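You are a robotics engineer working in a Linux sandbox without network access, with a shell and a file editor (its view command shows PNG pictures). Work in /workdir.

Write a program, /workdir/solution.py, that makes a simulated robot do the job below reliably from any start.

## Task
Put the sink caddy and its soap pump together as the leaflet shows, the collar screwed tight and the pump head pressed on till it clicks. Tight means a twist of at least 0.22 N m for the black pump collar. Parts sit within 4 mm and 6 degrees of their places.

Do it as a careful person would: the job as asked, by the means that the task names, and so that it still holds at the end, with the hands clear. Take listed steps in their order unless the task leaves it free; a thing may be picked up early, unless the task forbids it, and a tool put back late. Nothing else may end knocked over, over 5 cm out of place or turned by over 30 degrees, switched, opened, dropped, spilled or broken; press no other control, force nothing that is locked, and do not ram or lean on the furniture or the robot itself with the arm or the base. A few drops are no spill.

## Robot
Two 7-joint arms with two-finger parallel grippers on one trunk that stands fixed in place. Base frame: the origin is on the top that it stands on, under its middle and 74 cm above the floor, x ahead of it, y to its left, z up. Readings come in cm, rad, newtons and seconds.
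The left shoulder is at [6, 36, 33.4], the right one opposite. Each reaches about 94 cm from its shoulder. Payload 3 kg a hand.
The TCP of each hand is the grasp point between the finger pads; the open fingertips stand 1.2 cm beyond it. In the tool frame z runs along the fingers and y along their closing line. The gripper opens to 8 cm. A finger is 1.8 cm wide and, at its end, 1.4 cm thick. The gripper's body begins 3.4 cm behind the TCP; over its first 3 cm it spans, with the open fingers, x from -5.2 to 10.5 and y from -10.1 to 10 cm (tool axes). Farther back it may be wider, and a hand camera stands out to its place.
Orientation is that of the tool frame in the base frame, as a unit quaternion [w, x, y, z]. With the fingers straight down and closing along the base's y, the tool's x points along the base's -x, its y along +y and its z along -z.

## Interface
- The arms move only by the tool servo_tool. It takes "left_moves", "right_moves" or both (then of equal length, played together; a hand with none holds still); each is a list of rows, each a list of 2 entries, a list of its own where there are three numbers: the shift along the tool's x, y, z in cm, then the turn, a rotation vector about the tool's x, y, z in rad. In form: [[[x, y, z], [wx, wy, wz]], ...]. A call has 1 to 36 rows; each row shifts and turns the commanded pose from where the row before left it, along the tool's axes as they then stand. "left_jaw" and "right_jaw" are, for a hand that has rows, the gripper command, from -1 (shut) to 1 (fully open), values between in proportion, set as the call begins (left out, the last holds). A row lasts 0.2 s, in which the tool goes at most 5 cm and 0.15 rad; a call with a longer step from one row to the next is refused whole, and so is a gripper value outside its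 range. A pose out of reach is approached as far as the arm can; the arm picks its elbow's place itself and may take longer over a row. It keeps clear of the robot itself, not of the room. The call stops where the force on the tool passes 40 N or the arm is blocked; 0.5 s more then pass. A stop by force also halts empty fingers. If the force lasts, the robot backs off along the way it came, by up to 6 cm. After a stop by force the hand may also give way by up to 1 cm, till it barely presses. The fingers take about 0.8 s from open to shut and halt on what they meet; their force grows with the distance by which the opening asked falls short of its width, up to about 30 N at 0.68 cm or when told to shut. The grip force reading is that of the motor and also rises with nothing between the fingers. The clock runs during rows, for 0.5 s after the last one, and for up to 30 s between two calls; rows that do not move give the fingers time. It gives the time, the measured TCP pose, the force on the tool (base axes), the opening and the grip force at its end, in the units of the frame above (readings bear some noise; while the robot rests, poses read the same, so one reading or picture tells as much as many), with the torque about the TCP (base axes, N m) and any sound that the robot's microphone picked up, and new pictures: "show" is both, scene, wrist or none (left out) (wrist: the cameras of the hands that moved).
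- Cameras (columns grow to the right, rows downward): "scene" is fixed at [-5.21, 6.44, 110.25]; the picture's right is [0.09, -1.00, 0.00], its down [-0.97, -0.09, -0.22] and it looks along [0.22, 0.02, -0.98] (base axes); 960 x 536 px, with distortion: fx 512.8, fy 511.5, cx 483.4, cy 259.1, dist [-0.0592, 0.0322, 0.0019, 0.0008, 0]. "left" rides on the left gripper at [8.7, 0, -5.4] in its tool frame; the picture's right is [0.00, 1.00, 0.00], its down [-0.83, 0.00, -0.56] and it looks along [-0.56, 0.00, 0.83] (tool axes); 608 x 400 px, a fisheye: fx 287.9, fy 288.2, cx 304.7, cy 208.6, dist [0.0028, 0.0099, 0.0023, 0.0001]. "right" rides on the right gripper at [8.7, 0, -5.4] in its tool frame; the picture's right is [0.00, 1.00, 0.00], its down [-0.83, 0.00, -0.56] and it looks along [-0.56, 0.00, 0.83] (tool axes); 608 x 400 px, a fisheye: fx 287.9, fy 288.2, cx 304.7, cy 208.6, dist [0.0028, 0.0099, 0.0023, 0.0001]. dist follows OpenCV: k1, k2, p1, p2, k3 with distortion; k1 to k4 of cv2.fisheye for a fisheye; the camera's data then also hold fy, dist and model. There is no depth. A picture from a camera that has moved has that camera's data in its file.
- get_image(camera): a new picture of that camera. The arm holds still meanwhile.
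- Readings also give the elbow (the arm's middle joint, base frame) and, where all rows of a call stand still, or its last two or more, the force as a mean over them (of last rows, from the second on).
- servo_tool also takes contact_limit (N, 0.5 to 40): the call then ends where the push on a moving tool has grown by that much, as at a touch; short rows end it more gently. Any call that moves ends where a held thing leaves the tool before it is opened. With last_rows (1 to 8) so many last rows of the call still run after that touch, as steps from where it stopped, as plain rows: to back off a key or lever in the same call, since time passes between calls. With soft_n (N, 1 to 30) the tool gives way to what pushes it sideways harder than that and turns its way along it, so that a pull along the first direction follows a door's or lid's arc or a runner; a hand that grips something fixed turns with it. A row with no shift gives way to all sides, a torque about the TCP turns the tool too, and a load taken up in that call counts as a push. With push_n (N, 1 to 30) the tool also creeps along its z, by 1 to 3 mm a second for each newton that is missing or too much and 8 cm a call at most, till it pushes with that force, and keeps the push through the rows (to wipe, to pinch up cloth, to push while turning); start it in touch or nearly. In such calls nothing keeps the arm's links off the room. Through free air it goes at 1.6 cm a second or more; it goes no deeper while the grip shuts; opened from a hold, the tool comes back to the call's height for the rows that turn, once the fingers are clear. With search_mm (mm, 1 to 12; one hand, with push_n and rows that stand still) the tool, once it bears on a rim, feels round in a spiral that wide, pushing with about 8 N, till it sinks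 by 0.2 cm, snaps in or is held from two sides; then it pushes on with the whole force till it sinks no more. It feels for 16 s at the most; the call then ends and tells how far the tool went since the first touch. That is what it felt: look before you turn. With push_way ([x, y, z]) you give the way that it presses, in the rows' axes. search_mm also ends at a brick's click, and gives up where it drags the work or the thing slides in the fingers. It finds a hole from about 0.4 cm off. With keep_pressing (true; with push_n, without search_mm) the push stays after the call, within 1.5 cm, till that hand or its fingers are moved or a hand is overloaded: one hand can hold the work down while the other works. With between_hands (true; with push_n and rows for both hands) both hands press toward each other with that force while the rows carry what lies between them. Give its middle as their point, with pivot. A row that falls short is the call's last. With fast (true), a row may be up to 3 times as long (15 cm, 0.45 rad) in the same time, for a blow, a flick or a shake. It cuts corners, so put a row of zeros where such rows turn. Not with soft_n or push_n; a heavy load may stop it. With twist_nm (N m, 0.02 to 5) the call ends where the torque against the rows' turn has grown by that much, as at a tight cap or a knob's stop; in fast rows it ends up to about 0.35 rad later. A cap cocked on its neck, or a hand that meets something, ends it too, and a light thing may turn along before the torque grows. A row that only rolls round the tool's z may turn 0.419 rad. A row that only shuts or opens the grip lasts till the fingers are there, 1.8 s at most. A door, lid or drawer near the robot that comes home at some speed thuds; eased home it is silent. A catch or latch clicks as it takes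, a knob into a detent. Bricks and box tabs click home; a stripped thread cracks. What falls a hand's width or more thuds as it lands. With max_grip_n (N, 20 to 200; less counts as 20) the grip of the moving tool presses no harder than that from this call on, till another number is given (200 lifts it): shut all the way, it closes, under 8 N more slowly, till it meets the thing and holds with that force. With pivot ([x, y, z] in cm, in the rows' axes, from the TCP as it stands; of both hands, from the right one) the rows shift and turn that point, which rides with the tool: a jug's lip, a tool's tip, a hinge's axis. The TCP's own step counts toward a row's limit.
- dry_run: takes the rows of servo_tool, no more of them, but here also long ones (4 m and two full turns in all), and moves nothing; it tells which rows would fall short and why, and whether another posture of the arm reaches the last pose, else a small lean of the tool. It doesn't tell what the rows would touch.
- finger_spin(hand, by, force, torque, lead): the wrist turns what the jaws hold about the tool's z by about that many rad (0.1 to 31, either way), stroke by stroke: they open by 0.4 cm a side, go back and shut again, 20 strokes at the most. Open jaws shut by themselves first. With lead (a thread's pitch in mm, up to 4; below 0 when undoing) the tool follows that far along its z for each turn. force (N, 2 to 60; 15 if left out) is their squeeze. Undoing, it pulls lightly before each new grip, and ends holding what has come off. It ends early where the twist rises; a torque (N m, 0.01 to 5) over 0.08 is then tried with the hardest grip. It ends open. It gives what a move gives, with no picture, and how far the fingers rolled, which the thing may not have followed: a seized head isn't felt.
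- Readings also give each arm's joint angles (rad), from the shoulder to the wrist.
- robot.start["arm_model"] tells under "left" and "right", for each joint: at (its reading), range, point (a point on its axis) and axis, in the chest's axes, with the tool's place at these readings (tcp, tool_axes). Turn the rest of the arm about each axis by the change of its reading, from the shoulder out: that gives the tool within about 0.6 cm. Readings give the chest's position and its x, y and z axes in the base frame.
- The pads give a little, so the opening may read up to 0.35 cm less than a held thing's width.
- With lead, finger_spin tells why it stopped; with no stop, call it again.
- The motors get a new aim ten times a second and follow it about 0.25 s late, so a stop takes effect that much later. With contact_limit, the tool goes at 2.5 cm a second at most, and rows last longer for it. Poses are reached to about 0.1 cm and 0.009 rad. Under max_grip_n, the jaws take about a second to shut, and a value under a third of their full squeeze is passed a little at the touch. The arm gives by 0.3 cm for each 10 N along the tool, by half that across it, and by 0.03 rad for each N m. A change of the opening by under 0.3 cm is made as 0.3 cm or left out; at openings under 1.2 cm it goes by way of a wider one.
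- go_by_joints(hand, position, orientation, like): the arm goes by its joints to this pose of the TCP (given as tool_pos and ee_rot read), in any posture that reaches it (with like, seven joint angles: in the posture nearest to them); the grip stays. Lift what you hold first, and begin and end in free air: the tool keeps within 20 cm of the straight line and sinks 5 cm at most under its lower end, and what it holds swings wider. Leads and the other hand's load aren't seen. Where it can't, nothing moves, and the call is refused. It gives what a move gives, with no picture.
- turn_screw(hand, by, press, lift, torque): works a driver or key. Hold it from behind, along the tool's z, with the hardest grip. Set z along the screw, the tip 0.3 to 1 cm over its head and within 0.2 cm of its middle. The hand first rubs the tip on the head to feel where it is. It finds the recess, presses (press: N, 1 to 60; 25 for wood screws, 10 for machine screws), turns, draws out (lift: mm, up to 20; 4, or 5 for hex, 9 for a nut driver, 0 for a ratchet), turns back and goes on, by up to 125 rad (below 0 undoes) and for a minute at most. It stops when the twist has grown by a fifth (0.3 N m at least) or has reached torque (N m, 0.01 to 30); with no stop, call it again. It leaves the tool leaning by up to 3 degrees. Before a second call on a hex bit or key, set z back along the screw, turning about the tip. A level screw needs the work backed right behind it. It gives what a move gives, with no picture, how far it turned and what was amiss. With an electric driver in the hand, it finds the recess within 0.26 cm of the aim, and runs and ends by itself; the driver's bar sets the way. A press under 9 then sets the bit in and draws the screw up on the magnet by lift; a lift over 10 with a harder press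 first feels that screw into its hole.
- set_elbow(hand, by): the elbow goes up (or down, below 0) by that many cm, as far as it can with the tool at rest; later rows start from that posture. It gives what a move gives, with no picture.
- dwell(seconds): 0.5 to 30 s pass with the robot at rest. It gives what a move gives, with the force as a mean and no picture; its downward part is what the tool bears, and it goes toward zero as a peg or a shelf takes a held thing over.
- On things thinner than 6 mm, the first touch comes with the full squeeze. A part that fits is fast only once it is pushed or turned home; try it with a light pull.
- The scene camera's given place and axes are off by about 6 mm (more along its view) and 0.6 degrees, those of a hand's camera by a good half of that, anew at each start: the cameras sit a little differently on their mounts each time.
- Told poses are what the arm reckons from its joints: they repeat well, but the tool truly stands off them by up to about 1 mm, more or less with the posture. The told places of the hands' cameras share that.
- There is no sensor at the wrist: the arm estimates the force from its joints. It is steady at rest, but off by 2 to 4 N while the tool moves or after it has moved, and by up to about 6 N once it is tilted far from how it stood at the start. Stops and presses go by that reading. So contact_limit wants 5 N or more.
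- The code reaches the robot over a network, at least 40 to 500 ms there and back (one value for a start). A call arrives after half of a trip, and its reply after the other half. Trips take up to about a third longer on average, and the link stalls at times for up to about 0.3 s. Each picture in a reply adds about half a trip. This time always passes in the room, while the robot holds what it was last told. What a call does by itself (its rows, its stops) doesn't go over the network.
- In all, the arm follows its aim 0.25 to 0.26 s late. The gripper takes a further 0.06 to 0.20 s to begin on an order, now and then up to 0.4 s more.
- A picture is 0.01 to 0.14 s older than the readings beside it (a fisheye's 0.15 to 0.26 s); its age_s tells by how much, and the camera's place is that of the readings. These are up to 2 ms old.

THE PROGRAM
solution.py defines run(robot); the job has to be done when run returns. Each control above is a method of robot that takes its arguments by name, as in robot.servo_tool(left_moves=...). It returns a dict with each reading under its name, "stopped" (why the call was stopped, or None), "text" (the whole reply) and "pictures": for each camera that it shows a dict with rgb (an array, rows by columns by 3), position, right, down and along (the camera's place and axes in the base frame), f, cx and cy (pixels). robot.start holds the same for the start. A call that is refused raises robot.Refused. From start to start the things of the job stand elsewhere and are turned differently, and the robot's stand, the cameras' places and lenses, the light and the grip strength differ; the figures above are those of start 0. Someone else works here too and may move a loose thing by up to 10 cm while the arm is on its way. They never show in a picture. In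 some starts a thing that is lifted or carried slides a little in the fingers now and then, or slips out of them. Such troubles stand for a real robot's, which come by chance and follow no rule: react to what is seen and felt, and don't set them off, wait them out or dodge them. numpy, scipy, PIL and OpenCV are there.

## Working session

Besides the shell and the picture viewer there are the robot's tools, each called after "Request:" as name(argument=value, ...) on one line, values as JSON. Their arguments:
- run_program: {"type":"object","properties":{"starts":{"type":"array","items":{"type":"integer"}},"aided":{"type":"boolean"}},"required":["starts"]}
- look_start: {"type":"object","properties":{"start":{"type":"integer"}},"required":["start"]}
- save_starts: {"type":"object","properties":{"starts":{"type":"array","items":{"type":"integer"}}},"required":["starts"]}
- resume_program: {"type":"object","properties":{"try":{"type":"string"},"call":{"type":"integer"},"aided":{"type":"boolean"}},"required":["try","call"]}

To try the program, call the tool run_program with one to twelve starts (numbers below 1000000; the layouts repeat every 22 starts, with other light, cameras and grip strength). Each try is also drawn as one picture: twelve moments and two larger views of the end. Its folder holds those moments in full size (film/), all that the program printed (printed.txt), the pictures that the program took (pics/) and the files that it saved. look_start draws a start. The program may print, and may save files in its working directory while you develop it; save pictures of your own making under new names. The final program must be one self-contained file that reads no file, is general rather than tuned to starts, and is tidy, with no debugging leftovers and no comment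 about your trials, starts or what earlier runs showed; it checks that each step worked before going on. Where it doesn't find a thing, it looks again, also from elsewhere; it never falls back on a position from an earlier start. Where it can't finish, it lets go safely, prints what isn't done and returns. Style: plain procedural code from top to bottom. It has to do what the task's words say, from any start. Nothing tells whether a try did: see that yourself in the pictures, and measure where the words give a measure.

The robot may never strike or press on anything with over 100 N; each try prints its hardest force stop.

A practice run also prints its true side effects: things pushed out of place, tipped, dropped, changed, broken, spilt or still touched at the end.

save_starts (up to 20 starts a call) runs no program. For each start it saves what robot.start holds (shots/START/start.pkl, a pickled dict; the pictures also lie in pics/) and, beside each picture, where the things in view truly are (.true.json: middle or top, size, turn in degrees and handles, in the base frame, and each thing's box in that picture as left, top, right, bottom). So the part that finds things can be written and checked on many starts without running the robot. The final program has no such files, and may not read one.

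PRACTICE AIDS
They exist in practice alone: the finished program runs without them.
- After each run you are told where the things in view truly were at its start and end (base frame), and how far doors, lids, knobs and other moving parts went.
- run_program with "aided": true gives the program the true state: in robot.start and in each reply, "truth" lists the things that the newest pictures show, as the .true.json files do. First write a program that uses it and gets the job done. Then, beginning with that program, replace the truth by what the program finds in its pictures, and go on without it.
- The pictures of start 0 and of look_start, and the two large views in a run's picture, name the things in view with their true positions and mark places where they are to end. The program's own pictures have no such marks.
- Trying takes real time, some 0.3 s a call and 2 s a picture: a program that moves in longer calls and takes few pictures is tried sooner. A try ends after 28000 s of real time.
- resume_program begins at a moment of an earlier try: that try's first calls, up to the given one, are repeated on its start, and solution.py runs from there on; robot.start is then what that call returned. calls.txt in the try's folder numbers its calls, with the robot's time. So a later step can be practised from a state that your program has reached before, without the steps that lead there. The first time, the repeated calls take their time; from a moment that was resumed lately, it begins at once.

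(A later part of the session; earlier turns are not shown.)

```bash
cd /workdir; cat src/30_camera* src/35_fit*
```

```text
# ---------------------------------------------------------------- cameras

def told_camera(picture):
    pose = shift(picture['position'])
    pose[:3, :3] = Rotation.from_matrix(np.stack([picture[k] for k in ('right', 'down', 'along')], axis=1)).as_matrix()
    return pose


def make_view(picture, hand=None):
    """A picture with its lens, its edges, and how both arms stood when it was taken."""
    view = Record(image=picture['rgb'], hand=hand, told=told_camera(picture), nudge=np.eye(4),
                  fisheye=picture.get('model') == 'fisheye', dist=np.asarray(picture['dist'], float),
                  focal=np.array([picture['f'], picture['fy']]), centre=np.array([picture['cx'], picture['cy']]),
                  tools={h: tool_now(h) for h in HANDS}, boxes={h: hand_boxes(gap_now(h)) for h in HANDS},
                  balls={h: ball_places(h, joints_now(h))[0] for h in HANDS})
    if hand:
        view.tools[hand] = view.told @ inverse(world.lenses[hand])
    smooth = cv2.GaussianBlur(view.image.astype(np.float32), (0, 0), 0.7)
    bands = smooth @ np.float32([[0.3, 0.9, 0.45], [0.5, -0.9, 0.45], [0.2, 0, -0.9]])
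    light = cv2.GaussianBlur(bands[..., 0], (0, 0), 2.5)[..., None] * 0.6 + 0.25 * np.percentile(bands[..., 0], 90)
    du, dv = (cv2.Scharr(bands, -1, k, 1 - k) / 32 / light for k in (1, 0))
    view.slopes = np.stack([(du * du).sum(axis=2), (du * dv).sum(axis=2), (dv * dv).sum(axis=2)], axis=2)
    view.grain = max(0.004, np.sqrt(np.percentile((view.slopes[..., 0] + view.slopes[..., 2])[40:-40, 80:-80], 35)))
    few = smooth[::4, ::4].reshape(-1, 3)
    few = few[np.argsort(few.sum(axis=1))]
    view.white = np.median(few[int(0.78 * len(few)):int(0.96 * len(few))], axis=0) + 1
    world.whites[hand] = (world.whites[hand] + [view.white / view.white[1]])[:9]
    return view


def camera_pose(view):
    if view.hand is None:
        return view.told
    return view.tools[view.hand] @ view.nudge @ world.mounts[view.hand] @ world.lenses[view.hand]


def pixels(view, local):
    """Where points given in the camera's own axes fall in its picture."""
    x, y, z = local[..., 0], local[..., 1], local[..., 2]
    k = view.dist.astype(local.dtype)
    if view.fisheye:
        off = np.hypot(x, y) + 1e-9
        angle = np.arctan2(off, z)
        square = np.minimum(angle * angle, 2)
        scale = angle * (1 + square * (k[0] + square * (k[1] + square * (k[2] + square * k[3])))) / off
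        u, v = x * scale, y * scale
    else:
        x, y = x / np.maximum(z, 1e-3), y / np.maximum(z, 1e-3)
        square = np.minimum(x * x + y * y, 3)
        scale = 1 + square * (k[0] + square * (k[1] + square * k[4]))
        u = x * scale + 2 * k[2] * x * y + k[3] * (square + 2 * x * x)
        v = y * scale + k[2] * (square + 2 * y * y) + 2 * k[3] * x * y
    return np.stack([u, v], axis=-1) * view.focal.astype(local.dtype) + view.centre.astype(local.dtype)


def project(view, points):
    return pixels(view, moved(inverse(camera_pose(view)), points))


def in_picture(view, spots, border=3):
    height, width = view.image.shape[:2]
    u, v = spots[..., 0], spots[..., 1]
    inside = (u > border) & (u < width - 1 - border) & (v > border) & (v < height - 1 - border)
    if view.fisheye:
        inside &= (u - view.centre[0]) ** 2 + (v - view.centre[1]) ** 2 < (view.focal[0] * 1.04) ** 2
    return inside


def ramp(values, zero, one):
    return np.clip((values - zero) / (one - zero), 0, 1)


def blur(image, width):
    return cv2.GaussianBlur(image.astype(np.float32), (0, 0), width)


def glints(light, radius):
    """From 0 to 1, how near each pixel is to a spot that is brighter than all of a ring round it."""
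    smooth = blur(light, radius / 8)
    ring = cv2.circle(np.zeros((2 * radius + 1,) * 2, np.uint8), (radius, radius), radius, 1)
    return cv2.dilate(ramp(smooth - cv2.dilate(smooth, ring), 0.03, 0.2), np.ones((2 * radius - 1,) * 2, np.uint8))


def colour_map(view, colour):
    """How well each pixel agrees with one of the things' colours, from 0 to 1."""
    white = np.median(world.whites[view.hand], axis=0) * view.white[1]
    red, green, blue = np.moveaxis(np.log(blur(view.image, 0.7) / white.astype(np.float32) + 0.03), -1, 0)
    warm, leafy, light = red - blue, green - (red + blue) / 2, (red + green + blue) / 3
    tint, hue = warm + 0.15 * np.minimum(light, 0), leafy / np.maximum(warm, 0.1)
    grey = ramp(warm, -0.42, -0.2) * ramp(tint, 0.4, 0.2) * ramp(np.abs(leafy - 0.2 * np.maximum(warm, 0)), 0.12, 0.06)
    return {'blue': lambda: ramp(warm, -0.2, -0.36),
            'green': lambda: ramp(leafy - 0.2 * warm, 0.04, 0.09) * ramp(np.abs(warm), 0.4, 0.25),
            'red': lambda: ramp(leafy, -0.08, -0.2) * ramp(hue, -0.15, -0.3),
            'orange': lambda: ramp(tint, 0.15, 0.4) * ramp(hue, 0.11, 0.04) * ramp(hue, -0.35, -0.2),
            'wood': lambda: ramp(tint, 0.15, 0.33) * ramp(hue, 0, 0.06),
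            'gold': lambda: ramp(tint, 0.12, 0.35) * ramp(hue, 0.08, 0.18),
            'black': lambda: ramp(light, -0.7, -1.4) * ramp(np.abs(warm - 0.08), 0.45, 0.28),
            'stone': lambda: grey * ramp(blur(np.abs(light - blur(light, 2)), 2), 0.02, 0.07),
            'glint': lambda: np.maximum(glints(light, 4), glints(light, 8)) * blur(grey, 1.5),
            'pale': lambda: grey * ramp(light, -2.2, -1.2),
            'steel': lambda: grey}[colour]()


def stroke_map(view):
    """The picture's sharp edges as arrows that point along twice the angle of their normals."""
    uu, uv, vv = np.moveaxis(view.slopes, -1, 0)
    strength = np.sqrt(uu + vv) / view.grain
    ridge = np.maximum(strength - blur(strength, 2) - 0.4, 0)
    return np.stack([uu - vv, 2 * uv], axis=2) * (ridge / (ridge + 1) / (uu + vv + 1e-12))[..., None]


def sample(image, spots):
    """The picture's values at places between its pixels."""
    flat = spots.reshape(-1, 2).astype(np.float32)
    padded = np.pad(flat, ((0, 512 - len(flat) % 512), (0, 0))).reshape(-1, 512, 2)
    values = cv2.remap(image, padded, None, cv2.INTER_LINEAR, borderMode=cv2.BORDER_REPLICATE)
    return values.reshape(-1, *image.shape[2:])[:len(flat)].reshape(*spots.shape[:-1], *image.shape[2:])


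# ---------------------------------------------------------------- fitting shapes to the edges in pictures

SWELL = 0.4


def parent_pose(thing, view):
    if thing.hand is None:
        return np.eye(4)
    return view.tools[thing.hand] @ (view.nudge if thing.hand == view.hand else np.eye(4))


def behind_triangles(points, eye, triangles):
    rays = (points - eye).astype(np.float32)
    a, b, c = np.swapaxes(triangles - eye, 0, 1).astype(np.float32)
    volume = np.sum(a * np.cross(b, c), axis=1)
    one, two, three = (rays @ (np.cross(p, q) * np.sign(volume)[:, None]).T for p, q in ((a, b), (b, c), (c, a)))
    return ((one > 0) & (two > 0) & (three > 0) & (one + two + three > np.abs(volume))).any(axis=1)


def behind_robot(points, eye, view):
    """Which points an arm or a hand hides from the eye."""
    hidden = np.zeros(len(points), bool)
    rays = points - eye
    ways = unit(rays)
    for hand in HANDS:
        links = world.arms[hand].link < 7
        balls, radii = view.balls[hand][links] - eye, world.arms[hand].radius[links] - 0.5
        front = np.sqrt(np.maximum(np.sum(balls * balls, axis=1) - radii ** 2, 0.01))
        hidden |= ((ways @ balls.T > front) & (np.linalg.norm(rays, axis=1)[:, None] > front)).any(axis=1)
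        middles, halves = view.boxes[hand]
        start = moved(inverse(view.tools[hand]), eye)
        way = rays @ view.tools[hand][:3, :3] + 1e-9
        front = np.sqrt(np.maximum(np.sum((middles - start) ** 2 - halves ** 2, axis=1), 0))
        ray, box = np.nonzero((unit(way) @ (middles - start).T > front) & (np.abs(start - middles) > halves + 0.5).any(axis=1))
        one, two = ((middles[box] + side * halves[box] - start) / way[ray] for side in (-1, 1))
        enter, leave = np.minimum(one, two).max(axis=1), np.maximum(one, two).min(axis=1)
        hidden[ray[(enter < leave) & (enter < 0.99) & (leave > 0)]] = True
    return hidden


def in_sight(points, view, things):
    """Which points are in the picture and not hidden by the robot or by these things."""
    eye = camera_pose(view)[:3, 3]
    ways = unit(points - eye)
    seen = in_picture(view, project(view, points)) & ~behind_robot(points, eye, view)
    for thing in things:
        pose = parent_pose(thing, view) @ thing.pose
        middle = moved(pose, thing.shape.middle) - eye
        front = middle @ middle - thing.shape.radius ** 2
        near = seen & (ways @ middle > (np.sqrt(front) if front > 0 else -np.inf))
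        if near.any():
            seen[near] = ~behind_triangles(points[near], eye, moved(pose, thing.rough.triangles))
    return seen


def with_neighbours(things):
    names = [thing.name for thing in things]
    return list(things) + [t for t in world.things.values() if t.name not in names]


def outline(thing, view, things):
    """The thing's edge samples that the view should show: place, stretch and, on its rim, the way out (in its own axes)."""
    pose = parent_pose(thing, view) @ thing.pose
    place, span, one, two = np.swapaxes(thing.shape.edges, 0, 1)
    toward = unit(moved(inverse(pose), camera_pose(view)[:3, 3]) - place)
    first, second = np.sum(one * toward, axis=1) > 0, np.sum(two * toward, axis=1) > 0
    keep = np.flatnonzero((first != second) | (thing.shape.sharp & first & second))
    lifted = place[keep] + 0.12 * toward[keep] + 0.05 * unit(one + two)[keep]
    keep = keep[in_sight(moved(pose, lifted), view, things)] if len(keep) else keep
    return place[keep], span[keep], ((one + two) * (first != second)[:, None])[keep]


def edge_strength(view, spots, normals):
    """How strongly the picture changes along the normals (and not across them), in grains."""
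    uu, uv, vv = np.moveaxis(sample(view.slopes, spots), -1, 0)
    u, v = normals[..., 0], normals[..., 1]
    along = np.maximum(u * u * uu + 2 * u * v * uv + v * v * vv, 0)
    return np.sqrt(along) / view.grain, np.sqrt(np.maximum(uu + vv - along, 0)) / view.grain


def find_edges(thing, view, samples, reach):
    """For each edge sample, the nearest clear edge of the picture within reach pixels."""
    pose = parent_pose(thing, view) @ thing.pose
    points = moved(pose, samples[0])
    spots = project(view, points)
    stretch = project(view, moved(pose, samples[0] + samples[1] * 0.1)) - spots
    normals = unit(stretch) @ [[0, 1], [-1, 0]]
    offsets = np.arange(-np.ceil(reach) - 1, np.ceil(reach) + 1.1)
    strength, across = edge_strength(view, spots[:, None] + normals[:, None] * offsets[:, None], normals[:, None])
    low, here, high = strength[:, :-2], strength[:, 1:-1], strength[:, 2:]
    place = offsets[1:-1] + np.clip((low - high) / (2 * np.minimum(low + high - 2 * here, -1e-6)), -0.5, 0.5)
    clear = np.maximum(here - 1.5 * across[:, 1:-1] - 1, 0) * ((here > low) & (here >= high))
    clear = clear / (clear + 2.5)
    best = (clear * np.exp(-0.5 * (place / (0.7 * reach)) ** 2)).argmax(axis=1)
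    rows = np.arange(len(best))
    return Record(points=points, spots=spots, normals=normals, offset=place[rows, best], clear=clear[rows, best],
                  length=np.minimum(np.linalg.norm(stretch, axis=1) * 10, 8))


def loosen(owners, key, pivot, spread):
    """Let these owners' poses move as one in a fit: about the pivot, by about spread (3 shifts, 3 turns) in their parent's axes."""
    return Record(owners=owners, key=key, pivot=pivot, change=np.eye(4), weight=1 / np.asarray(spread, float) ** 2)


def loosen_thing(thing, spread):
    return loosen([thing], 'pose', np.zeros(3) if thing.hand else moved(thing.pose, thing.shape.middle), spread)


def edge_rates(thing, view, found, loose):
    """By how many pixels each loose part's shifts and turns would move the found edge samples across their edges."""
    slope = np.stack([np.sum((project(view, found.points + 0.01 * axis) - found.spots) * found.normals, axis=1)
                      for axis in np.eye(3)], axis=1) / 0.01
    rates = np.zeros((len(slope), len(loose), 6))
    for k, part in enumerate(loose):
        if any(owner is thing for owner in part.owners):
            parent, sign = parent_pose(thing, view), 1
        elif (part.owners[0] is view and thing.hand != view.hand) or (part.owners[0] is world.mounts and part.key == view.hand):
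            parent, sign = view.tools[view.hand], -1
        else:
            continue
        lever = np.cross(found.points - moved(parent @ part.change, part.pivot), slope)
        rates[:, k] = sign * np.hstack([slope @ parent[:3, :3], lever @ parent[:3, :3]])
    return rates.reshape(len(slope), -1), slope


def adjust(things, views, loose, reaches=(6, 4, 2.5, 1.5), focus=None):
    """Move what is loose (things, views' nudges, cameras' mounts) till the things' outlines lie on the pictures' edges.

    Blur makes a thing look a little thicker or thinner than it is, so each may also swell a little in each view."""
    size = 6 * len(loose)
    blockers = with_neighbours(things)
    for reach in reaches:
        sights = [(thing, view, outline(thing, view, blockers)) for thing in things for view in views]
        sights = [sight for sight in sights if len(sight[2][0])]
        matrix = np.diag(np.concatenate([part.weight for part in loose] + [np.full(len(sights), 1 / SWELL ** 2)]))
        for _ in range(2 if sights else 0):
            gone = [[*(moved(part.change, part.pivot) - part.pivot), *turn_of(part.change)] for part in loose]
            pull = -matrix[:, :size] @ np.ravel(gone)
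            rates, offsets, weights = [], [], []
            for k, (thing, view, samples) in enumerate(sights):
                found = find_edges(thing, view, samples, reach)
                rate, slope = edge_rates(thing, view, found, loose)
                outward = np.sum(slope @ (parent_pose(thing, view) @ thing.pose)[:3, :3] * samples[2], axis=1)
                rates.append(np.hstack([rate, np.sign(outward)[:, None] * (np.arange(len(sights)) == k)]))
                offsets.append(found.offset)
                away = 0 if focus is None else np.linalg.norm(found.points - focus, axis=1) / 5
                weights.append(found.clear * found.length / 4 / (1 + away ** 4))
            rates, offsets, weights = np.vstack(rates), np.concatenate(offsets), np.concatenate(weights)
            step = np.zeros(len(matrix))
            for _ in range(5):
                trust = weights / (1 + ((offsets - rates @ step) / (0.4 * reach)) ** 2) ** 2 / (0.5 + 0.25 * reach) ** 2
                step = np.linalg.solve(matrix + (rates.T * trust) @ rates, pull + (rates.T * trust) @ offsets)
            for part, row in zip(loose, step[:size].reshape(-1, 6)):
                change = shift(row[:3]) @ turn_about(moved(part.change, part.pivot), row[3:])
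                part.change = change @ part.change
                for owner in part.owners:
                    slot = owner if owner is world.mounts else vars(owner)
                    slot[part.key] = change @ slot[part.key]


def edge_support(thing, views, things=()):
    """The share of the thing's outline that the pictures bear out, and that outline's length in pixels."""
    blockers = with_neighbours([thing, *things])
    good = length = 0.0
    for view in views:
        samples = outline(thing, view, blockers)
        if len(samples[0]):
            found = find_edges(thing, view, samples, 2)
            good += np.sum(found.length * np.minimum(found.clear * 2, 1) * np.exp(-0.5 * (found.offset / 1.1) ** 2))
            length += found.length.sum()
    return good / (length + 5), length
```

```bash
cd /workdir; cat src/40_see*
```

```text
# ---------------------------------------------------------------- finding things

SURE = 0.45
BOARDS = ('pump board', 'caddy board')
FURNITURE = ('base', *BOARDS, 'leaflet')
LEVELS = {**{name: [(0, 0, D['Px'], D['Py'], BOARD_TOP)] for name in BOARDS},
          'base': [(0, 0, D['Bx'], D['By'], BASE_TOP), (D['bx'], D['by'], D['bh'], D['bh'], 0.63),
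                   (D['gx'], D['gy'], D['ghx'], D['ghy'], D['gz']), (D['cx'], D['cy'], 2.6, 2.6, 1.1)]}
# For each kind: the colour that gives it away, the height at which that shows, and the ways in which it can rest
# (how it is tipped, how it is rolled before that, and how many times it looks the same in a turn on the table).
LOOKS = {
    'base': ('green', 2.4, []), 'pump board': ('blue', 0.8, []), 'caddy board': ('blue', 0.8, []),
    'bottle': ('pale', 5, [(0, 0, 4), (90, 0, 1)]),
    'barrel': ('pale', 1.2, [(88, 0, 1)]),
    'ball': ('glint', 1.0, [(0, 0, 0)]),
    'spring': ('gold', 1.0, [(0, 0, 0), (90, 0, 2)]),
    'plunger': ('red', 0.6, [(0, 0, 0), (94, 0, 1)]),
    'collar': ('black', 1.8, [(0, 0, 0), (180, 0, 0), (90, 0, 1)]),
    'head': ('steel', 1.7, [(0, 0, 1), (180, 0, 1)]),
    'post': ('wood', 1.0, [(90, 0, 2)]),
    'rail': ('steel', 0.7, [(89, 0, 1)]),
    'cup': ('orange', 2.5, [(0, 0, 0), (180, 0, 0), (90, 0, 1)]),
    'grid': ('wood', 1.2, [(0, 0, 2), (180, 0, 2)]),
    'brush': ('wood', 3.5, [(0, 0, 0), (93, 0, 1)]),
    'stone': ('stone', 2.0, [(0, 0, 2), (90, 0, 2)])}


def ways_to_rest(thing):
    return [(turn(Y * tip * DEG) @ turn(Z * roll * DEG), count) for tip, roll, count in LOOKS[thing.kind][2]]


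def ground(points):
    """The height of the table, a board or the base under each point."""
    height = np.zeros(len(points))
    for name, levels in LEVELS.items():
        if name in world.things:
            local = moved(inverse(world.things[name].pose), points)[:, :2]
            for x, y, half_x, half_y, z in levels:
                height[(np.abs(local - [x, y]) < [half_x, half_y]).all(axis=1)] = z
    return height


def on_table(points):
    """Which points are over the free part of the table."""
    x, y = (points - world.origin)[:, :2].T
    feet = [([-1, 0], 9.5)] + [(world.arms[hand].point[0, :2] - [2, 0], 10.5) for hand in HANDS]
    free = np.all([np.linalg.norm(points[:, :2] - middle, axis=1) > radius for middle, radius in feet], axis=0)
    return free & (np.abs(y) < 58) & (x < 32) & (points[:, 0] > -3)


def square(reach, step):
    """Level offsets on a square grid."""
    line = np.linspace(-reach, reach, 2 * int(round(reach / step)) + 1)
    return np.stack(np.meshgrid(line, line, 0.0, indexing='ij'), axis=-1).reshape(-1, 3)


def settle(thing, pose):
    """The pose in which the thing comes to rest when it is set down like this."""
    for reach in (0.36, 0.08, 0.015, 0.003):
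        points = moved(pose, thing.shape.cloud)
        foot = np.append(moved(pose, thing.shape.weight)[:2], points[:, 2].min())
        points = points[points[:, 2] < foot[2] + 1.5]
        slopes = square(reach, reach / 4)
        lifts = (ground(points) - points[:, 2] - slopes @ (points - foot).T).max(axis=1)
        best = (lifts + 0.02 * np.linalg.norm(slopes, axis=1)).argmin()
        pose = shift(Z * lifts[best]) @ turn_about(foot, np.cross(slopes[best], Z)) @ pose
    return pose


def rests_near(thing, pose, reach):
    """The different rests that the thing finds when it is set down like this, give or take reach."""
    found, near = [], np.array([[0, 0, 0], X, -X, Y, -Y])
    spot = moved(pose, thing.shape.weight)
    for offset in near * reach if np.ptp(ground(spot + near * (reach + thing.shape.radius))) else near[:1]:
        rest = shift(-offset) @ settle(thing, shift(offset) @ pose)
        if all(abs(rest[2, 3] - other[2, 3]) > 0.3 or angle_between(rest[:3, 2], other[:3, 2]) > 0.1 for other in found):
            found.append(rest)
    return found


def rest_poses(thing, spot):
    """For each way in which the thing may rest, its poses at about this spot."""
    step = np.clip(50 / thing.shape.radius, 3, 22)
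    if thing.kind in FURNITURE:
        return [[shift(spot * [1, 1, 0]) @ turn(Z * yaw * DEG) @ shift(-thing.shape.middle * [1, 1, 0]) for yaw in np.arange(-7, 8) * step]]
    ways = []
    for lying, count in ways_to_rest(thing):
        ways.append([])
        for yaw in np.linspace(0, 360 / count, pieces(360 / count, step), endpoint=False) if count else [0]:
            pose = shift(spot) @ turn(Z * yaw * DEG) @ lying @ shift(-thing.shape.weight)
            ways[-1] += rests_near(thing, pose, 0.5 + thing.shape.radius / 4)
    return ways


def known_pixels(view, but):
    """The pixels that show things already found; of the boards and the base, only their edges."""
    mask = np.zeros(view.image.shape[:2], np.uint8)
    for thing in world.things.values():
        pose = parent_pose(thing, view) @ thing.pose
        if thing.name in LEVELS:
            for spot in project(view, moved(pose, thing.shape.edges[:, 0])).astype(int).tolist():
                cv2.circle(mask, spot, 3, 1, -1)
        elif thing.name != but:
            spots = project(view, moved(pose, thing.rough.cloud))
            spots = spots[in_picture(view, spots, -30)].astype(np.int32)
            if len(spots):
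                cv2.fillConvexPoly(mask, cv2.convexHull(spots), 1)
    return cv2.dilate(mask, np.ones((3, 3), np.uint8))


def hints(thing, views, centre, reach):
    """Places, the likeliest first, where the views show the thing's colour with edges that nothing known accounts for."""
    colour, height, _ = LOOKS[thing.kind]
    spots = square(reach, 0.5) + centre * [1, 1, 0]
    side, width = int(np.sqrt(len(spots))), 1.5 if colour == 'red' else min(thing.shape.radius * 0.8, 9)
    spots[:, 2] = ground(spots) + height
    total = weight = 0
    for view in views:
        evidence = blur(view.colours[colour], 1.5)
        if colour in ('pale', 'steel', 'wood', 'gold'):
            evidence *= blur(np.linalg.norm(stroke_map(view), axis=2), 2)
        where = project(view, spots)
        eye = camera_pose(view)[:3, 3]
        seen = in_picture(view, where) & (sample(known_pixels(view, thing.name), where) == 0)
        seen &= on_table(spots + (spots - eye) * (spots[:, 2] / np.maximum(eye[2] - spots[:, 2], 1))[:, None])
        seen[seen] = ~behind_robot(spots[seen], eye, view)
        share = blur(seen.reshape(side, side), width)
        total += np.sqrt(blur((sample(evidence, where) * seen).reshape(side, side), width) * share)
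        weight += share
    free = on_table(spots)
    for name, decoy in world.decoys:
        free &= (name != thing.name) | (np.linalg.norm((spots - decoy)[:, :2], axis=1) > 2)
    heat = total / (weight + 1) * free.reshape(side, side)
    peaks = np.flatnonzero((heat == cv2.dilate(heat, np.ones((7, 7), np.uint8))) & (heat > max(0.02, 0.3 * heat.max())))
    return spots[peaks[np.argsort(-heat.ravel()[peaks])]]


def painted(thing, view, blockers):
    """Points on the thing's faces that the view should show, their colours and their shares of the picture."""
    faces = thing.shape.faces[::1 + len(thing.shape.faces) // 150]
    points = moved(thing.pose, faces[:, :3])
    toward = unit(camera_pose(view)[:3, 3] - points)
    share = np.sum(toward @ thing.pose[:3, :3] * faces[:, 3:6], axis=1) * faces[:, 6]
    keep = np.flatnonzero(share > 0.2 * faces[:, 6])
    keep = keep[in_sight(points[keep] + 0.15 * toward[keep], view, blockers)]
    return points[keep], faces[keep, 7].astype(int), share[keep]


def colour_share(thing, views, offsets, blockers):
    """How much of the thing has the right colour in the views, when it is shifted by each offset; its rarest colour counts most."""
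    good, area = np.zeros((len(COLOURS), len(offsets))), np.zeros(len(COLOURS))
    for view in views:
        points, colours, share = painted(thing, view, blockers)
        for k in np.unique(colours):
            where = project(view, points[colours == k] + offsets[:, None])
            good[k] += sample(view.colours[COLOURS[k]], where) @ share[colours == k]
            area[k] += share[colours == k].sum()
    return (good[area > 0] / area[area > 0, None]).min(axis=0) if area.any() else good[0]


def stroke_share(thing, views, offsets, blockers):
    """How well the thing's outline follows the views' edges, when it is shifted by each offset."""
    good, length = np.zeros(len(offsets)), 40.0
    for view in views:
        place, span, _ = outline(variant(thing, shape=thing.rough), view, blockers)
        points = moved(thing.pose, place)
        stretch = (project(view, moved(thing.pose, place + span * 0.1)) - project(view, points)) * 10
        (u, v), size = unit(stretch).T, np.linalg.norm(stretch, axis=1)
        arrows = sample(view.wide, project(view, points + offsets[:, None]))
        good += arrows[..., 0] @ ((v * v - u * u) * size) - arrows[..., 1] @ (2 * u * v * size)
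        length += size.sum()
    return good / length


def prepare(thing, views):
    """Give the views the maps that a search for the thing needs."""
    for view in views:
        view.colours = {COLOURS[k]: colour_map(view, COLOURS[k]) for k in np.unique(thing.shape.faces[:, 7]).astype(int)}
        width = 1.8 + thing.shape.radius / 8
        view.wide = blur(stroke_map(view), width) * width * 1.5


def belief(thing, views):
    """From 0 to 1, how well the views bear out that the thing is where it is thought to be."""
    edges, colour = edge_support(thing, views)[0], colour_share(thing, views, np.zeros((1, 3)), with_neighbours([thing]))[0]
    return np.sqrt(edges) * colour * 1.3 if thing.kind == 'ball' else edges * np.sqrt(min(1, colour * (1 + 2 * (thing.kind == 'plunger'))))


def find_hole(post, views, lead=0):
    """Of the poses in which a post fills the same room, take the one that has its hole where the views show it."""
    flips = (0, np.pi) if abs(post.pose[2, 2]) < 0.7 else (0,)
    poses = [post.pose @ turn_about(post.shape.middle, Y * flip) @ turn(Z * roll) for flip in flips for roll in (0, np.pi / 2)]
    scores = [(lambda share, length: (share - 0.3) * length)(*edge_support(variant(post, pose=pose), views)) for pose in poses]
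    note('  hole', np.array(scores))  # DEV
    post.pose = poses[np.argmax(scores) * (max(scores) > scores[0] + lead)]


def fit_resting(thing, views, reaches):
    """Fit a thing that may rest aslant, then as it would come to rest there; the belief in the better fit is returned."""
    fits, starts = [], [thing.pose]
    if thing.kind not in FURNITURE:
        adjust([thing], views, [loosen_thing(thing, [0.7, 0.7, 0.2, 0.1, 0.1, 0.2])], reaches)
        fits.append((belief(thing, views) * 0.85, thing.pose))
        middle = moved(thing.pose, thing.shape.middle)
        starts = [shift((middle - moved(rest, thing.shape.middle)) * [1, 1, 0]) @ rest for rest in rests_near(thing, thing.pose, 0.6)
                  if angle_between(rest[:3, 2], thing.pose[:3, 2]) < 0.16 or thing.kind == 'ball']
    for thing.pose in starts:
        lean = 0.003 if np.abs(thing.pose[2, :3]).max() > 0.999 else 0.02
        adjust([thing], views, [loosen_thing(thing, [0.7, 0.7, 0.03, lean, lean, 0.1])], reaches)
        fits.append((belief(thing, views), thing.pose))
    best, thing.pose = max(fits, key=lambda entry: entry[0])
    if thing.kind == 'post':
        find_hole(thing, views)
    return best


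def overlaps(thing):
    """Whether the thing would stand inside one that is already found."""
    points = moved(thing.pose, thing.rough.cloud)
    others = obstacles([thing.name, *LEVELS])
    return np.mean(others.query(points, distance_upper_bound=0.4)[0] < 0.4) > 0.2


def best_views(views, spot, count):
    """Some views, from different sides, that show the spot from near."""
    around = spot + np.vstack([np.eye(3), -np.eye(3)[:2]]) * 1.5 + Z * 0.5
    rays = np.array([spot - camera_pose(view)[:3, 3] for view in views])
    worth = np.array([in_sight(around, view, world.things.values()).mean() * view.focal[0] for view in views])
    worth /= np.maximum(np.linalg.norm(rays, axis=1), 25)
    chosen = []
    while len(chosen) < count and worth.max() > 0.8:
        chosen.append(worth.argmax())
        worth *= np.minimum(1, 0.5 + angle_between(rays, rays[chosen[-1]]))
        worth[chosen] = 0
    return [views[k] for k in chosen]


def match_at(thing, views, ways, offsets):
    """Try the thing's poses, each shifted by these offsets; it is left in the best, and the belief in that is returned."""
    tries = []
    for rank, poses in enumerate(ways):
        found = []
        for thing.pose in poses:
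            blockers = with_neighbours([thing])
            scores = stroke_share(thing, views, offsets, blockers)
            found.append((scores.max(), scores, thing.pose))
        found.sort(key=lambda entry: -entry[0])
        for _, scores, thing.pose in found[:4]:
            top = np.argsort(-scores)[:16]
            scores = scores[top] * (0.2 + colour_share(thing, views[:2], offsets[top], blockers))
            tries.append((scores.max() * (0.88 if rank else 1), rank, shift(offsets[top[scores.argmax()]]) @ thing.pose))
    tries.sort(key=lambda entry: -entry[0])
    results, ranks = [(0.0, thing.pose)], []
    for score, rank, thing.pose in tries:
        if score > max(0.02 if thing.kind == 'ball' else 0.05, 0.7 * tries[0][0]) and ranks.count(rank) < 2:
            score = fit_resting(thing, views, (6, 4, 2.5, 1.5) if thing.shape.radius > 5 else (4, 2.5, 1.5))
            results.append((score * (0.88 if rank else 1) * (not overlaps(thing)), thing.pose))
            ranks.append(rank)
    best, thing.pose = max(results, key=lambda entry: entry[0])
    return best


def perches(kind):
    """The poses in which the boards' holders keep a thing of this kind."""
    board, poses = {'barrel': ('pump board', [shift(D['ax'], D['ay'], BOARD_TOP)]),
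                    'post': ('caddy board', [shift(9.5, y, 1) @ turn(Z * np.pi / 2) for y in (6.2, -0.2)]),
                    'rail': ('caddy board', [shift(-1.5 + side * 10.07, -8.1, 2.7) @ turn(-Y * side * np.pi / 2) for side in (1, -1)])
                    }.get(kind, (None, []))
    return [world.things[board].pose @ pose for pose in poses]


def search(name, views, centre, reach, guess=None):
    """Look for the thing in its holder and in the guessed pose, then within reach of the centre; the likeliest find is returned."""
    world.things.pop(name, None)
    thing = make_thing(name, shift(centre))
    prepare(thing, views)
    finds = [(0.0, thing.pose)]

    def likeliest():
        return max(finds, key=lambda entry: entry[0])

    for thing.pose in perches(thing.kind):
        chosen = best_views(views, middle_of(thing), 4)
        if chosen and not overlaps(thing) and np.abs(middle_of(thing) - centre)[:2].max() < reach + 1:
            adjust([thing], chosen, [loosen_thing(thing, [0.2, 0.2, 0.03, 0.01, 0.01, 0.02])], (4, 2.5, 1.5))
            finds.append((belief(thing, chosen) * 1.15, thing.pose))
            note('  perch', name, finds[-1][0], middle_of(thing), len(chosen))  # DEV
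    if guess is not None and likeliest()[0] < SURE:
        thing.pose = guess
        chosen = best_views(views, middle_of(thing), 4)
        finds.append((fit_resting(thing, chosen, (6, 4, 2.5, 1.5)) * 0.9 if chosen else 0.0, thing.pose))
    span = 0.7 + thing.shape.radius * (0.75 if name in ('bottle', *FURNITURE) else 0.5)
    for spot in hints(thing, views, centre, reach)[:6] if likeliest()[0] < SURE else []:
        chosen = best_views(views, spot, 4)
        if chosen and likeliest()[0] < SURE:
            finds.append((match_at(thing, chosen, rest_poses(thing, spot), square(span, 0.28 + span / 30)), thing.pose))
            note('  try', name, spot, finds[-1][0], middle_of(thing), len(chosen))  # DEV
    thing.belief, thing.pose = likeliest()
    note('search', name, thing.belief, middle_of(thing), angle_between(thing.pose[:3, 2], Z) / DEG, 'TRUE', tr(name))  # DEV
    return thing
```

```bash
cd /workdir; cat src/50_arm* src/60_motion*
```

```text
# ---------------------------------------------------------------- the arms' reach and room

def make_arm(hand, reply):
    """The arm's joints, and a row of balls (link, middle, radius) that covers its links."""
    model = reply['arm_model'][hand]
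    chest = shift(reply['chest position'])
    chest[:3, :3] = np.transpose(reply['chest axes'])
    point, axis = moved(chest, model['point']), unit(np.array(model['axis']) @ chest[:3, :3].T)
    tool = shift(model['tcp'])
    tool[:3, :3] = Rotation.from_matrix(np.transpose(model['tool_axes'])).as_matrix()
    tool = chest @ tool
    shoulder, elbow, wrist = point[0], point[3], point[4]
    upper = unit(point[2] - shoulder)
    fore = axis[4] * np.sign(axis[4] @ (wrist - elbow))
    balls = [(0, shoulder - Z * down, radius) for down, radius in ((28, 7.2), (20, 6.8), (12, 6.8))]
    balls += [(0, shoulder - Z * 28 - X * 7, 10.0)]
    balls += [(1, shoulder + axis[1] * side, 6.6) for side in (-6.5, 0, 6.5)]
    balls += [(2, shoulder + upper * out, 6.6) for out in (10, 17, 24)]
    balls += [(3, elbow + axis[3] * side, 6.2) for side in (-5.5, 0, 5.5)]
    balls += [(4, wrist - fore * back, 6.2) for back in (32, 25)]
    balls += [(5, wrist - fore * back + axis[5] * side, radius)
              for back, radius in ((17, 4.6), (9, 4.6), (0, 5.2)) for side in (-6.5, 0, 6.5)]
    balls += [(6, moved(tool, -Z * back), radius) for back, radius in ((13, 4.6), (17, 4.6), (21, 5.0), (26, 4.8))]
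    balls += [(7, moved(tool, [0, side, -back]), 4.0) for side in (-7, -2.5, 2.5, 7) for back in (6.5, 11)]
    balls += [(7, moved(tool, middle), 2.6) for middle in ([8.7, 0, -5.4], [0, 4, -1], [0, -4, -1], [0, 0, -1])]
    link, middle, radius = (np.array(column) for column in zip(*balls))
    low, high = np.transpose(model['range'])
    return Record(at=np.array(model['at']), point=point, axis=axis, tool=tool, low=low, high=high,
                  link=link, middle=middle, radius=radius, rest=np.array([0, -0.6, 0, 2.5, 0, 1.24, -0.3]))


def link_poses(hand, joints):
    """For rows of joint angles, how each of the eight links has moved."""
    arm = world.arms[hand]
    angle = (np.atleast_2d(joints) - arm.at)[..., None, None]
    cross = np.cross(np.eye(3)[None], arm.axis[:, None])
    steps = np.tile(np.eye(4), (len(angle), 8, 1, 1))
    steps[:, 1:, :3, :3] = np.eye(3) + np.sin(angle) * cross + (1 - np.cos(angle)) * (cross @ cross)
    steps[:, 1:, :3, 3] = arm.point - (steps[:, 1:, :3, :3] @ arm.point[..., None])[..., 0]
    for link in range(2, 8):
        steps[:, link] = steps[:, link - 1] @ steps[:, link]
    return steps


def tool_poses(hand, joints):
    return link_poses(hand, joints)[:, 7] @ world.arms[hand].tool


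def ball_places(hand, joints):
    arm = world.arms[hand]
    links = link_poses(hand, joints)[:, arm.link]
    return (links[..., :3, :3] @ arm.middle[..., None])[..., 0] + links[..., :3, 3]


def solve_joints(hand, goals, seeds, rounds=60, ease=0.0):
    """Joint angles for each goal from its seed, and whether they reach it; ease pulls off the joints' limits."""
    arm = world.arms[hand]
    joints = np.array(np.broadcast_to(seeds, (len(goals), 7)), float)
    for done in range(rounds + 1):
        links = link_poses(hand, joints)
        tool = links[:, 7] @ arm.tool
        miss = np.hstack([(goals[:, :3, 3] - tool[:, :3, 3]) / 30, turn_of(goals @ np.swapaxes(tool * (np.arange(4) < 3), 1, 2))])
        if done == rounds:
            return joints, np.linalg.norm(miss, axis=1) < 0.004
        axis = (links[:, :7, :3, :3] @ arm.axis[..., None])[..., 0]
        point = (links[:, :7, :3, :3] @ arm.point[..., None])[..., 0] + links[:, :7, :3, 3]
        rates = np.swapaxes(np.concatenate([np.cross(axis, tool[:, None, :3, 3] - point) / 30, axis], axis=2), 1, 2)
        pull = np.exp((arm.low - joints) / 0.15) - np.exp((joints - arm.high) / 0.15)
        pull = pull * ease * (done < rounds - 12)
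        rest = miss - (rates @ pull[..., None])[..., 0]
        square = rates @ np.swapaxes(rates, 1, 2) + np.eye(6) * 0.002
        step = pull + (np.swapaxes(rates, 1, 2) @ np.linalg.solve(square, rest[..., None]))[..., 0]
        step *= np.minimum(1, 0.4 / (np.abs(step).max(axis=1, keepdims=True) + 1e-9))
        joints = np.clip(joints + step, arm.low + 0.02, arm.high - 0.02)


def hand_boxes(gap):
    """Middles and half sizes of boxes, in the tool's axes, that cover the hand with a little to spare."""
    boxes = [((-2.6, -10.5, -10), (2.6, 10.5, -3.15)), ((-3.4, -6, -10), (3.4, 6, -5.5)),
             ((-4.7, -9.3, -15), (4.7, 9.3, -9.8)), ((-1.5, -10.5, -13), (1.5, 10.5, -9.8)),
             ((-5.5, -2.2, -8.5), (-2, 2.2, -3.8)), ((6.5, -2.0, -7.8), (10.8, 2.0, -3.3)), ((2, -1, -10.3), (7.5, 1, -5.7))]
    for side in (-1, 1):
        boxes += [((-0.95, side * gap / 2, -0.8), (0.95, side * (gap / 2 + 1.45), 1.2)),
                  ((-1.1, side * (gap / 2 + 0.3), -2.0), (1.1, side * (gap / 2 + 2.2), -0.8)),
                  ((-1.2, side * (gap / 2 + 0.6), -3.4), (1.2, side * (gap / 2 + 2.7), -2.0))]
    boxes = np.array(boxes, float)
    return boxes.mean(axis=1), np.abs(boxes[:, 1] - boxes[:, 0]) / 2


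def box_corners(middles, halves):
    signs = np.array([[x, y, z] for x in (-1, 1) for y in (-1, 1) for z in (-1, 1)])
    return (middles[:, None] + halves[:, None] * signs).reshape(-1, 3)


def obstacles(skip=(), above=-1.0):
    """Points on all the known things, but those in skip."""
    clouds = [moved(pose_of(t), t.shape.cloud) for t in world.things.values() if t.name not in skip]
    points = np.concatenate(clouds + [[[0, 0, 500]]])
    return cKDTree(points[points[:, 2] > above])


def wall_room(points):
    """The distance to the walls, the wall shelf, what stands on the next table and, till it is found, where the leaflet may be."""
    x, y, z = np.moveaxis(points - world.origin, -1, 0)
    leaflet = np.max([0.8 * (16 - x) + 0.6 * z, np.abs(y) - 34, z - 26.5], axis=0) + 100 * ('leaflet' in world.things)
    return np.min([40 - x, 59.5 - y, np.maximum(13 - x, 76 - z), np.maximum(y + 61, z - 30), leaflet], axis=0)


def box_room(points, gap):
    """The least distance of points, given in the tool's axes, from the hand."""
    middles, halves = hand_boxes(gap)
    points = points[(np.abs(points - [2.6, 0, -6.9]) < [12.2, 14.5, 12.1]).all(axis=1)].astype(np.float32)
    if len(points) == 0:
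        return 4.0
    out = [np.abs(points[:, k, None] - middles[:, k].astype(np.float32)) - halves[:, k].astype(np.float32) for k in range(3)]
    inside = np.maximum(np.maximum(out[0], out[1]), out[2]).min()
    return float(inside if inside < 0 else np.sqrt(sum(np.maximum(side, 0) ** 2 for side in out).min()))


def hand_room(tools, gap, tree, load=None):
    """The free room, up to 4 cm, round the hand and the points it carries, for each tool pose."""
    tools = np.asarray(tools)
    corners = box_corners(*hand_boxes(gap))
    hull = np.vstack([[[0, -5, -8], [0, 5, -8], [5, 0, -6], [0, 0, -2]], corners, np.zeros((0, 3)) if load is None else load])
    hull = hull @ np.swapaxes(tools[:, :3, :3], 1, 2) + tools[:, None, :3, 3]
    room = np.minimum(4, np.minimum(hull[..., 2] - world.floor, wall_room(hull) - 1).min(axis=1))
    close = (tree.query(hull[:, :4], distance_upper_bound=14)[0] < [14, 14, 11, 11.5]).any(axis=1)
    for i in np.flatnonzero(close & (room > -1)):
        room[i] = min(room[i], box_room((tree.data - tools[i, :3, 3]) @ tools[i, :3, :3], gap))
    if load is not None:
        room = np.minimum(room, tree.query(hull[:, -len(load):], distance_upper_bound=4.2)[0].min(axis=1) - 0.2)
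    return room


def arms_apart(hand, balls, others):
    """The room between the arm's balls and the other arm in any of its postures."""
    arm, other = world.arms[hand], world.arms[OTHER[hand]]
    theirs = ball_places(OTHER[hand], others)
    apart = cdist(balls[:, arm.link > 1].reshape(-1, 3), theirs.reshape(-1, 3)) - np.tile(other.radius, len(theirs))
    return (apart.min(axis=1).reshape(len(balls), -1) - arm.radius[arm.link > 1]).min(axis=1) - 1.5


def arm_room(hand, joints, tree, others=None):
    """The free room round the arm's links, for each row of joint angles; others are the other arm's angles."""
    arm = world.arms[hand]
    balls = ball_places(hand, joints)
    links, swinging = (arm.link > 1) & (arm.link < 7), arm.link > 1
    room = np.minimum(wall_room(balls) - 1.5, balls[..., 2] - 0.5 - world.floor)
    room = np.minimum(room, np.minimum(tree.query(balls, distance_upper_bound=14)[0], 14) - 0.5)
    room = (room - arm.radius)[:, links].min(axis=1)
    mast = np.hypot(balls[..., 0] + 1, balls[..., 1]) - np.where(balls[..., 2] < 25, 7.5, 4.5) - arm.radius
    apart = arms_apart(hand, balls, joints_now(OTHER[hand]) if others is None else others)
    outer, inner = arm.link >= 5, arm.link <= 1
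    folded = np.linalg.norm(balls[:, outer, None] - balls[:, None, inner], axis=3) - arm.radius[inner]
    folded -= (arm.radius + np.where(arm.link == 7, 1.5, 0.5))[outer, None]
    return np.min([room, mast[:, swinging].min(axis=1), apart, folded.min(axis=(1, 2))], axis=0)


def posture_cost(hand, joints):
    """Low for postures that are far from the joints' limits and free to move every way."""
    arm = world.arms[hand]
    margin = np.minimum(joints - arm.low, arm.high - joints)
    links = link_poses(hand, joints)
    axis = (links[:, :7, :3, :3] @ arm.axis[..., None])[..., 0]
    point = (links[:, :7, :3, :3] @ arm.point[..., None])[..., 0] + links[:, :7, :3, 3]
    rates = np.concatenate([np.cross(axis, (links[:, 7] @ arm.tool)[:, None, :3, 3] - point) / 30, axis], axis=2)
    freedom = np.linalg.svd(rates, compute_uv=False)[:, -1]
    return (3 * np.exp(-margin / 0.12).sum(axis=1) + 3 * np.exp(-freedom / 0.08)
            + 0.15 * (joints[:, [2, 4]] ** 2).sum(axis=1))


def postures(hand, chains, tree, others=None):
    """For each chain of nearby tool poses, the best joint angles along it and their cost (inf: out of reach)."""
    arm, now = world.arms[hand], joints_now(hand)
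    chains = np.asarray(chains)
    seeds = np.array([now, [0, 0, 0, 2.3, 0, 0.8, 0]] + [np.array(seed) * [side, 1, side, 1, side, 1, 1] for side in (-1, 1) for seed in (
        [-0.2, 0.35, 0, 2.85, 2.55, -0.05, 0], [-0.4, 0.3, 0, 2.8, 1.5, 0, 0], [-0.8, 0.3, 1, 2.3, 0, 0.7, 0],
        [-0.9, 0.8, 1.2, 2.0, -1.2, 0.9, 0])])
    goals = np.repeat(chains, len(seeds), axis=0)
    joints = np.tile(seeds, (len(chains), 1))
    fresh = np.arange(len(joints)) % len(seeds) > 0
    bearing = np.arctan2(*(goals[:, 0, 1::-1, 3] - arm.point[0, 1::-1]).T) * arm.axis[0, 2]
    joints[fresh, 0] += bearing[fresh]
    roll = turn_of(inverse(tool_poses(hand, joints)) @ goals[:, 0])[:, 2] * np.sign(arm.axis[6] @ arm.tool[:3, 2])
    centre = (arm.low[6] + arm.high[6]) / 2
    joints[fresh, 6] = (centre + (joints[:, 6] + roll - centre + np.pi) % (2 * np.pi) - np.pi)[fresh]
    cost, route = np.zeros(len(joints)), []
    for k in range(chains.shape[1]):
        good = np.isfinite(cost)
        joints = joints.copy()
        if good.any():
            joints[good], reached = solve_joints(hand, goals[good, k], joints[good], 14 if k else 50, 0 if k else 0.25)
            room = arm_room(hand, joints[good], tree, others)
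            here = posture_cost(hand, joints[good]) + 1.5 * np.exp(-room / 2)
            if k:
                here += 3 * np.maximum(np.abs(joints - route[-1])[good].max(axis=1) - 0.5, 0)
            cost[good] = np.where(reached & (room > 0), np.maximum(cost[good], here), np.inf)
        route.append(joints)
    cost += 0.04 * np.abs(route[0] - now).sum(axis=1)
    best = cost.reshape(len(chains), -1).argmin(axis=1) + np.arange(len(chains)) * len(seeds)
    return np.stack(route, axis=1)[best], cost[best]


# ---------------------------------------------------------------- moving

def joints_now(hand):
    return np.array(world.reply[hand + '_joint angles'])


def tool_now(hand):
    pose = shift(world.reply[hand + '_tool_pos'])
    pose[:3, :3] = Rotation.from_quat(np.roll(world.reply[hand + '_ee_rot'], -1)).as_matrix()
    return pose


def gap_now(hand):
    return world.reply[hand + '_finger_gap']


def force_now(hand):
    return np.array(world.reply[hand + '_contact_force'])


def held_by(hand):
    return [thing for thing in world.things.values() if thing.hand == hand]


def load_of(hand):
    """Points, in the tool's axes, on what the hand holds."""
    return next((moved(thing.pose, thing.rough.cloud[::3]) for thing in held_by(hand)), None)


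def around(hand):
    """The obstacles that this hand has to keep clear of."""
    return obstacles([thing.name for thing in held_by(hand)])


def take_in(reply):
    world.reply = reply
    world.heard += str(reply.get('heard') or '')


def row_between(a, b):
    step = inverse(a) @ b
    return [step[:3, 3].tolist(), turn_of(step).tolist()]


def servo(hand, goals, step=3.0, still=0, **options):
    """Straight moves of the tool through the goals; returns why it stopped short, or None."""
    poses = [world.aims[hand]]
    for goal in goals:
        start = poses[-1]
        count = pieces(max(np.linalg.norm(goal[:3, 3] - start[:3, 3]) / step,
                           np.linalg.norm(turn_of(inverse(start) @ goal)) / 0.12), 1)
        poses += [blend(start, goal, (k + 1) / count) for k in range(count)]
    poses += poses[-1:] * still
    if 'jaw' in options:
        options[hand + '_jaw'] = options.pop('jaw')
    for first in range(0, len(poses) - 1, 36):
        part = poses[first:first + 37]
        rows = [row_between(a, b) for a, b in zip(part, part[1:])]
        take_in(world.robot.servo_tool(**{hand + '_moves': rows}, **options))
        guided = 'push_n' in options or 'soft_n' in options
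        world.aims[hand] = tool_now(hand) if world.reply['stopped'] or guided else part[-1]
        if world.reply['stopped']:
            return world.reply['stopped']
    return None


def glide(hand, goals, step=1.0, **options):
    """Straight moves that have to arrive, with nothing in their way."""
    stop = servo(hand, goals, step, **options)
    for last in (False, True):
        miss = inverse(tool_now(hand)) @ goals[-1]
        if not stop and np.linalg.norm(miss[:3, 3]) < 0.3 and np.linalg.norm(turn_of(miss)) < 0.04:
            return
        world.aims[hand] = tool_now(hand)
        note('glide missed', hand, stop, miss[:3, 3], turn_of(miss), joints_now(hand), dev_text())  # DEV
        if stop or last:
            world.troubles.append((hand, goals[-1]))
            raise Trouble(f"the {hand} hand did not arrive ({stop or 'out of reach'})")
        stop = servo(hand, goals[-1:], step, **options)


def joint_line(a, b):
    return np.linspace(a, b, pieces(np.abs(b - a).max(), 0.05) + 1)


def route_room(hand, a, b, tree):
    """The least room along the joints' straight way from a to b, beyond what is asked for there."""
    line = joint_line(a, b)
    room = arm_room(hand, line, tree)
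    if room.min() < min(0, room[0] - 0.3):
        return -1.0
    tools = tool_poses(hand, line)
    room = hand_room(tools, gap_now(hand), tree, load_of(hand))
    if held_by(hand):
        others = ball_places(OTHER[hand], joints_now(OTHER[hand]))[0]
        apart = [(cdist(moved(tool, load_of(hand)[::4]), others) - world.arms[OTHER[hand]].radius).min() for tool in tools]
        room = np.minimum(room, apart)
    gone = np.linalg.norm(tools[:, :3, 3] - tools[0, :3, 3], axis=1) + 10 * np.abs(line - a).max(axis=1)
    left = np.linalg.norm(tools[:, :3, 3] - tools[-1, :3, 3], axis=1) + 10 * np.abs(line - b).max(axis=1)
    asked = np.minimum(2.5, np.minimum(room[0] - 0.25 + 0.1 * gone, room[-1] - 0.25 + 0.1 * left))
    return (room - asked).min()


def find_route(hand, goal, tree):
    """Postures that lead from where the arm is to the goal through free air (None: no way was found)."""
    start = joints_now(hand)
    if route_room(hand, start, goal, tree) >= 0:
        return [goal]
    arm, nodes = world.arms[hand], [start, goal]
    for joints in (start, (start + goal) / 2, goal):
        tool = tool_poses(hand, joints)[0]
        outward = unit((tool[:3, 3] - arm.point[0]) * [1, 1, 0])
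        lifted = [shift(Z * up + outward * out) @ tool for up, out in ((5, 0), (12, 0), (22, 0), (12, 10), (12, -10), (22, 16))]
        found, reached = solve_joints(hand, np.array(lifted), joints, 25)
        nodes += list(found[reached])
    tried = {(0, 1): False}
    for spreads in ((0.25, 0.5), (0.15, 0.4, 0.8), (0.3, 0.6, 1.0)):
        for spread in spreads:
            part = np.clip(world.random.uniform(-0.3, 1.3, (36, 1)), 0, 1)
            extra = start * part + goal * (1 - part) + world.random.normal(0, spread, (36, 7))
            extra = np.clip(extra - np.array([0, 1, 0, 1, 0, 0, 0]) * min(spread, 0.4), arm.low + 0.1, arm.high - 0.1)
            free = (arm_room(hand, extra, tree) > 1) & (hand_room(tool_poses(hand, extra), gap_now(hand), tree, load_of(hand)) > 3)
            nodes += list(extra[free])
        length = cdist(nodes, nodes) ** 1.2 + 0.5
        for (i, j), free in tried.items():
            length[i, j] = length[i, j] * 0.7 if free else np.inf
        for _ in range(150):
            before = dijkstra(length, indices=0, return_predecessors=True)[1]
            if before[1] < 0:
                break
            way = [1]
            while way[0] != 0:
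                way.insert(0, before[way[0]])
            for i, j in zip(way, way[1:]):
                if (i, j) not in tried:
                    tried[i, j] = route_room(hand, nodes[i], nodes[j], tree) >= 0
                    length[i, j] = length[i, j] * 0.7 if tried[i, j] else np.inf
                if not tried[i, j]:
                    break
            else:
                return [nodes[k] for k in way[1:]]
    return None


def go_leg(hand, joints, goal=None, tries=4):
    """One straight move of the joints: in halves where the tool would swing wide, in part by rows where it is refused."""
    start = joints_now(hand)
    tools = tool_poses(hand, joint_line(start, joints))
    places = tools[:, :3, 3]
    straight = np.linspace(places[0], places[-1], len(places))
    if np.linalg.norm(places - straight, axis=1).max() > 14 or places[:, 2].min() < straight[:, 2].min() - 3.5:
        go_leg(hand, (start + joints) / 2)
        return go_leg(hand, joints, goal)
    goal = tools[-1] if goal is None else goal
    try:
        take_in(world.robot.go_by_joints(hand=hand, position=goal[:3, 3].tolist(), like=joints.tolist(),
                                         orientation=np.roll(Rotation.from_matrix(goal[:3, :3]).as_quat(), 1).tolist()))
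        world.aims[hand] = tool_now(hand) if world.reply['stopped'] else goal
    except world.robot.Refused as refusal:
        if tries == 0 or route_room(hand, start, joints, around(hand)) < -0.5:
            raise Trouble(f'the {hand} arm refused a move ({refusal})')
        if servo(hand, tools[2:len(tools) // tries + 2:2] if tries > 1 else [*tools[2::2], goal]) is None and tries > 1:
            return go_leg(hand, joints, goal, tries - 1)
    if world.reply['stopped']:
        raise Trouble(f"the {hand} arm was stopped ({world.reply['stopped']})")


def travel(hand, goal, joints, first=True):
    """Take the tool through free air to the goal, which the arm reaches with these joint angles."""
    legs = find_route(hand, joints, around(hand))
    if legs is None and first and not world.parked[OTHER[hand]]:
        park(OTHER[hand], False)
        legs = find_route(hand, joints, around(hand))
    world.troubles.append((hand, goal))
    if legs is None:
        raise Trouble(f'no free way for the {hand} arm')
    world.parked[hand] = False
    for leg in legs[:-1]:
        go_leg(hand, leg)
    go_leg(hand, joints, goal)
    if np.linalg.norm((tool_now(hand) - goal)[:3, 3]) > 0.3:
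        world.aims[hand] = tool_now(hand)
        glide(hand, [goal])
    world.troubles.pop()


def park(hand, first=True):
    if not world.parked[hand]:
        rest = world.arms[hand].rest
        travel(hand, tool_poses(hand, rest)[0], rest, first)
        world.parked[hand] = True


def make_way(hand, joints):
    """Park the other arm if it is near any of these postures."""
    if arms_apart(hand, ball_places(hand, joints), joints_now(OTHER[hand])).min() < 2:
        park(OTHER[hand])


def set_jaws(hand, gap, **options):
    if gap == 0 or abs(gap_now(hand) - gap) > 0.25:
        servo(hand, [], still=1, jaw=float(np.clip(gap / 4 - 1, -1, 1)), **options)


def take_view(camera):
    view = make_view(world.robot.get_image(camera=camera)['pictures'][camera], camera if camera in HANDS else None)
    dev_view(view)  # DEV
    return view


def wake(robot):
    world.robot, world.reply, world.things, world.random = robot, robot.start, {}, np.random.default_rng(1)
    world.arms = {hand: make_arm(hand, robot.start) for hand in HANDS}
    world.aims = {hand: tool_now(hand) for hand in HANDS}
    world.lenses = {hand: inverse(tool_now(hand)) @ told_camera(robot.start['pictures'][hand]) for hand in HANDS}
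    world.mounts = {hand: np.eye(4) for hand in HANDS}
    world.whites = {camera: [] for camera in (None, *HANDS)}
    world.samples = {hand: variant(make_view(robot.start['pictures'][hand], hand), slopes=None) for hand in HANDS}
    world.parked, world.troubles, world.decoys, world.built, world.heard = {hand: False for hand in HANDS}, [], [], [], ''
    world.origin, world.floor, world.lowest = np.array([28.0, -5.0, 0.0]), 26.0, 26.0
```

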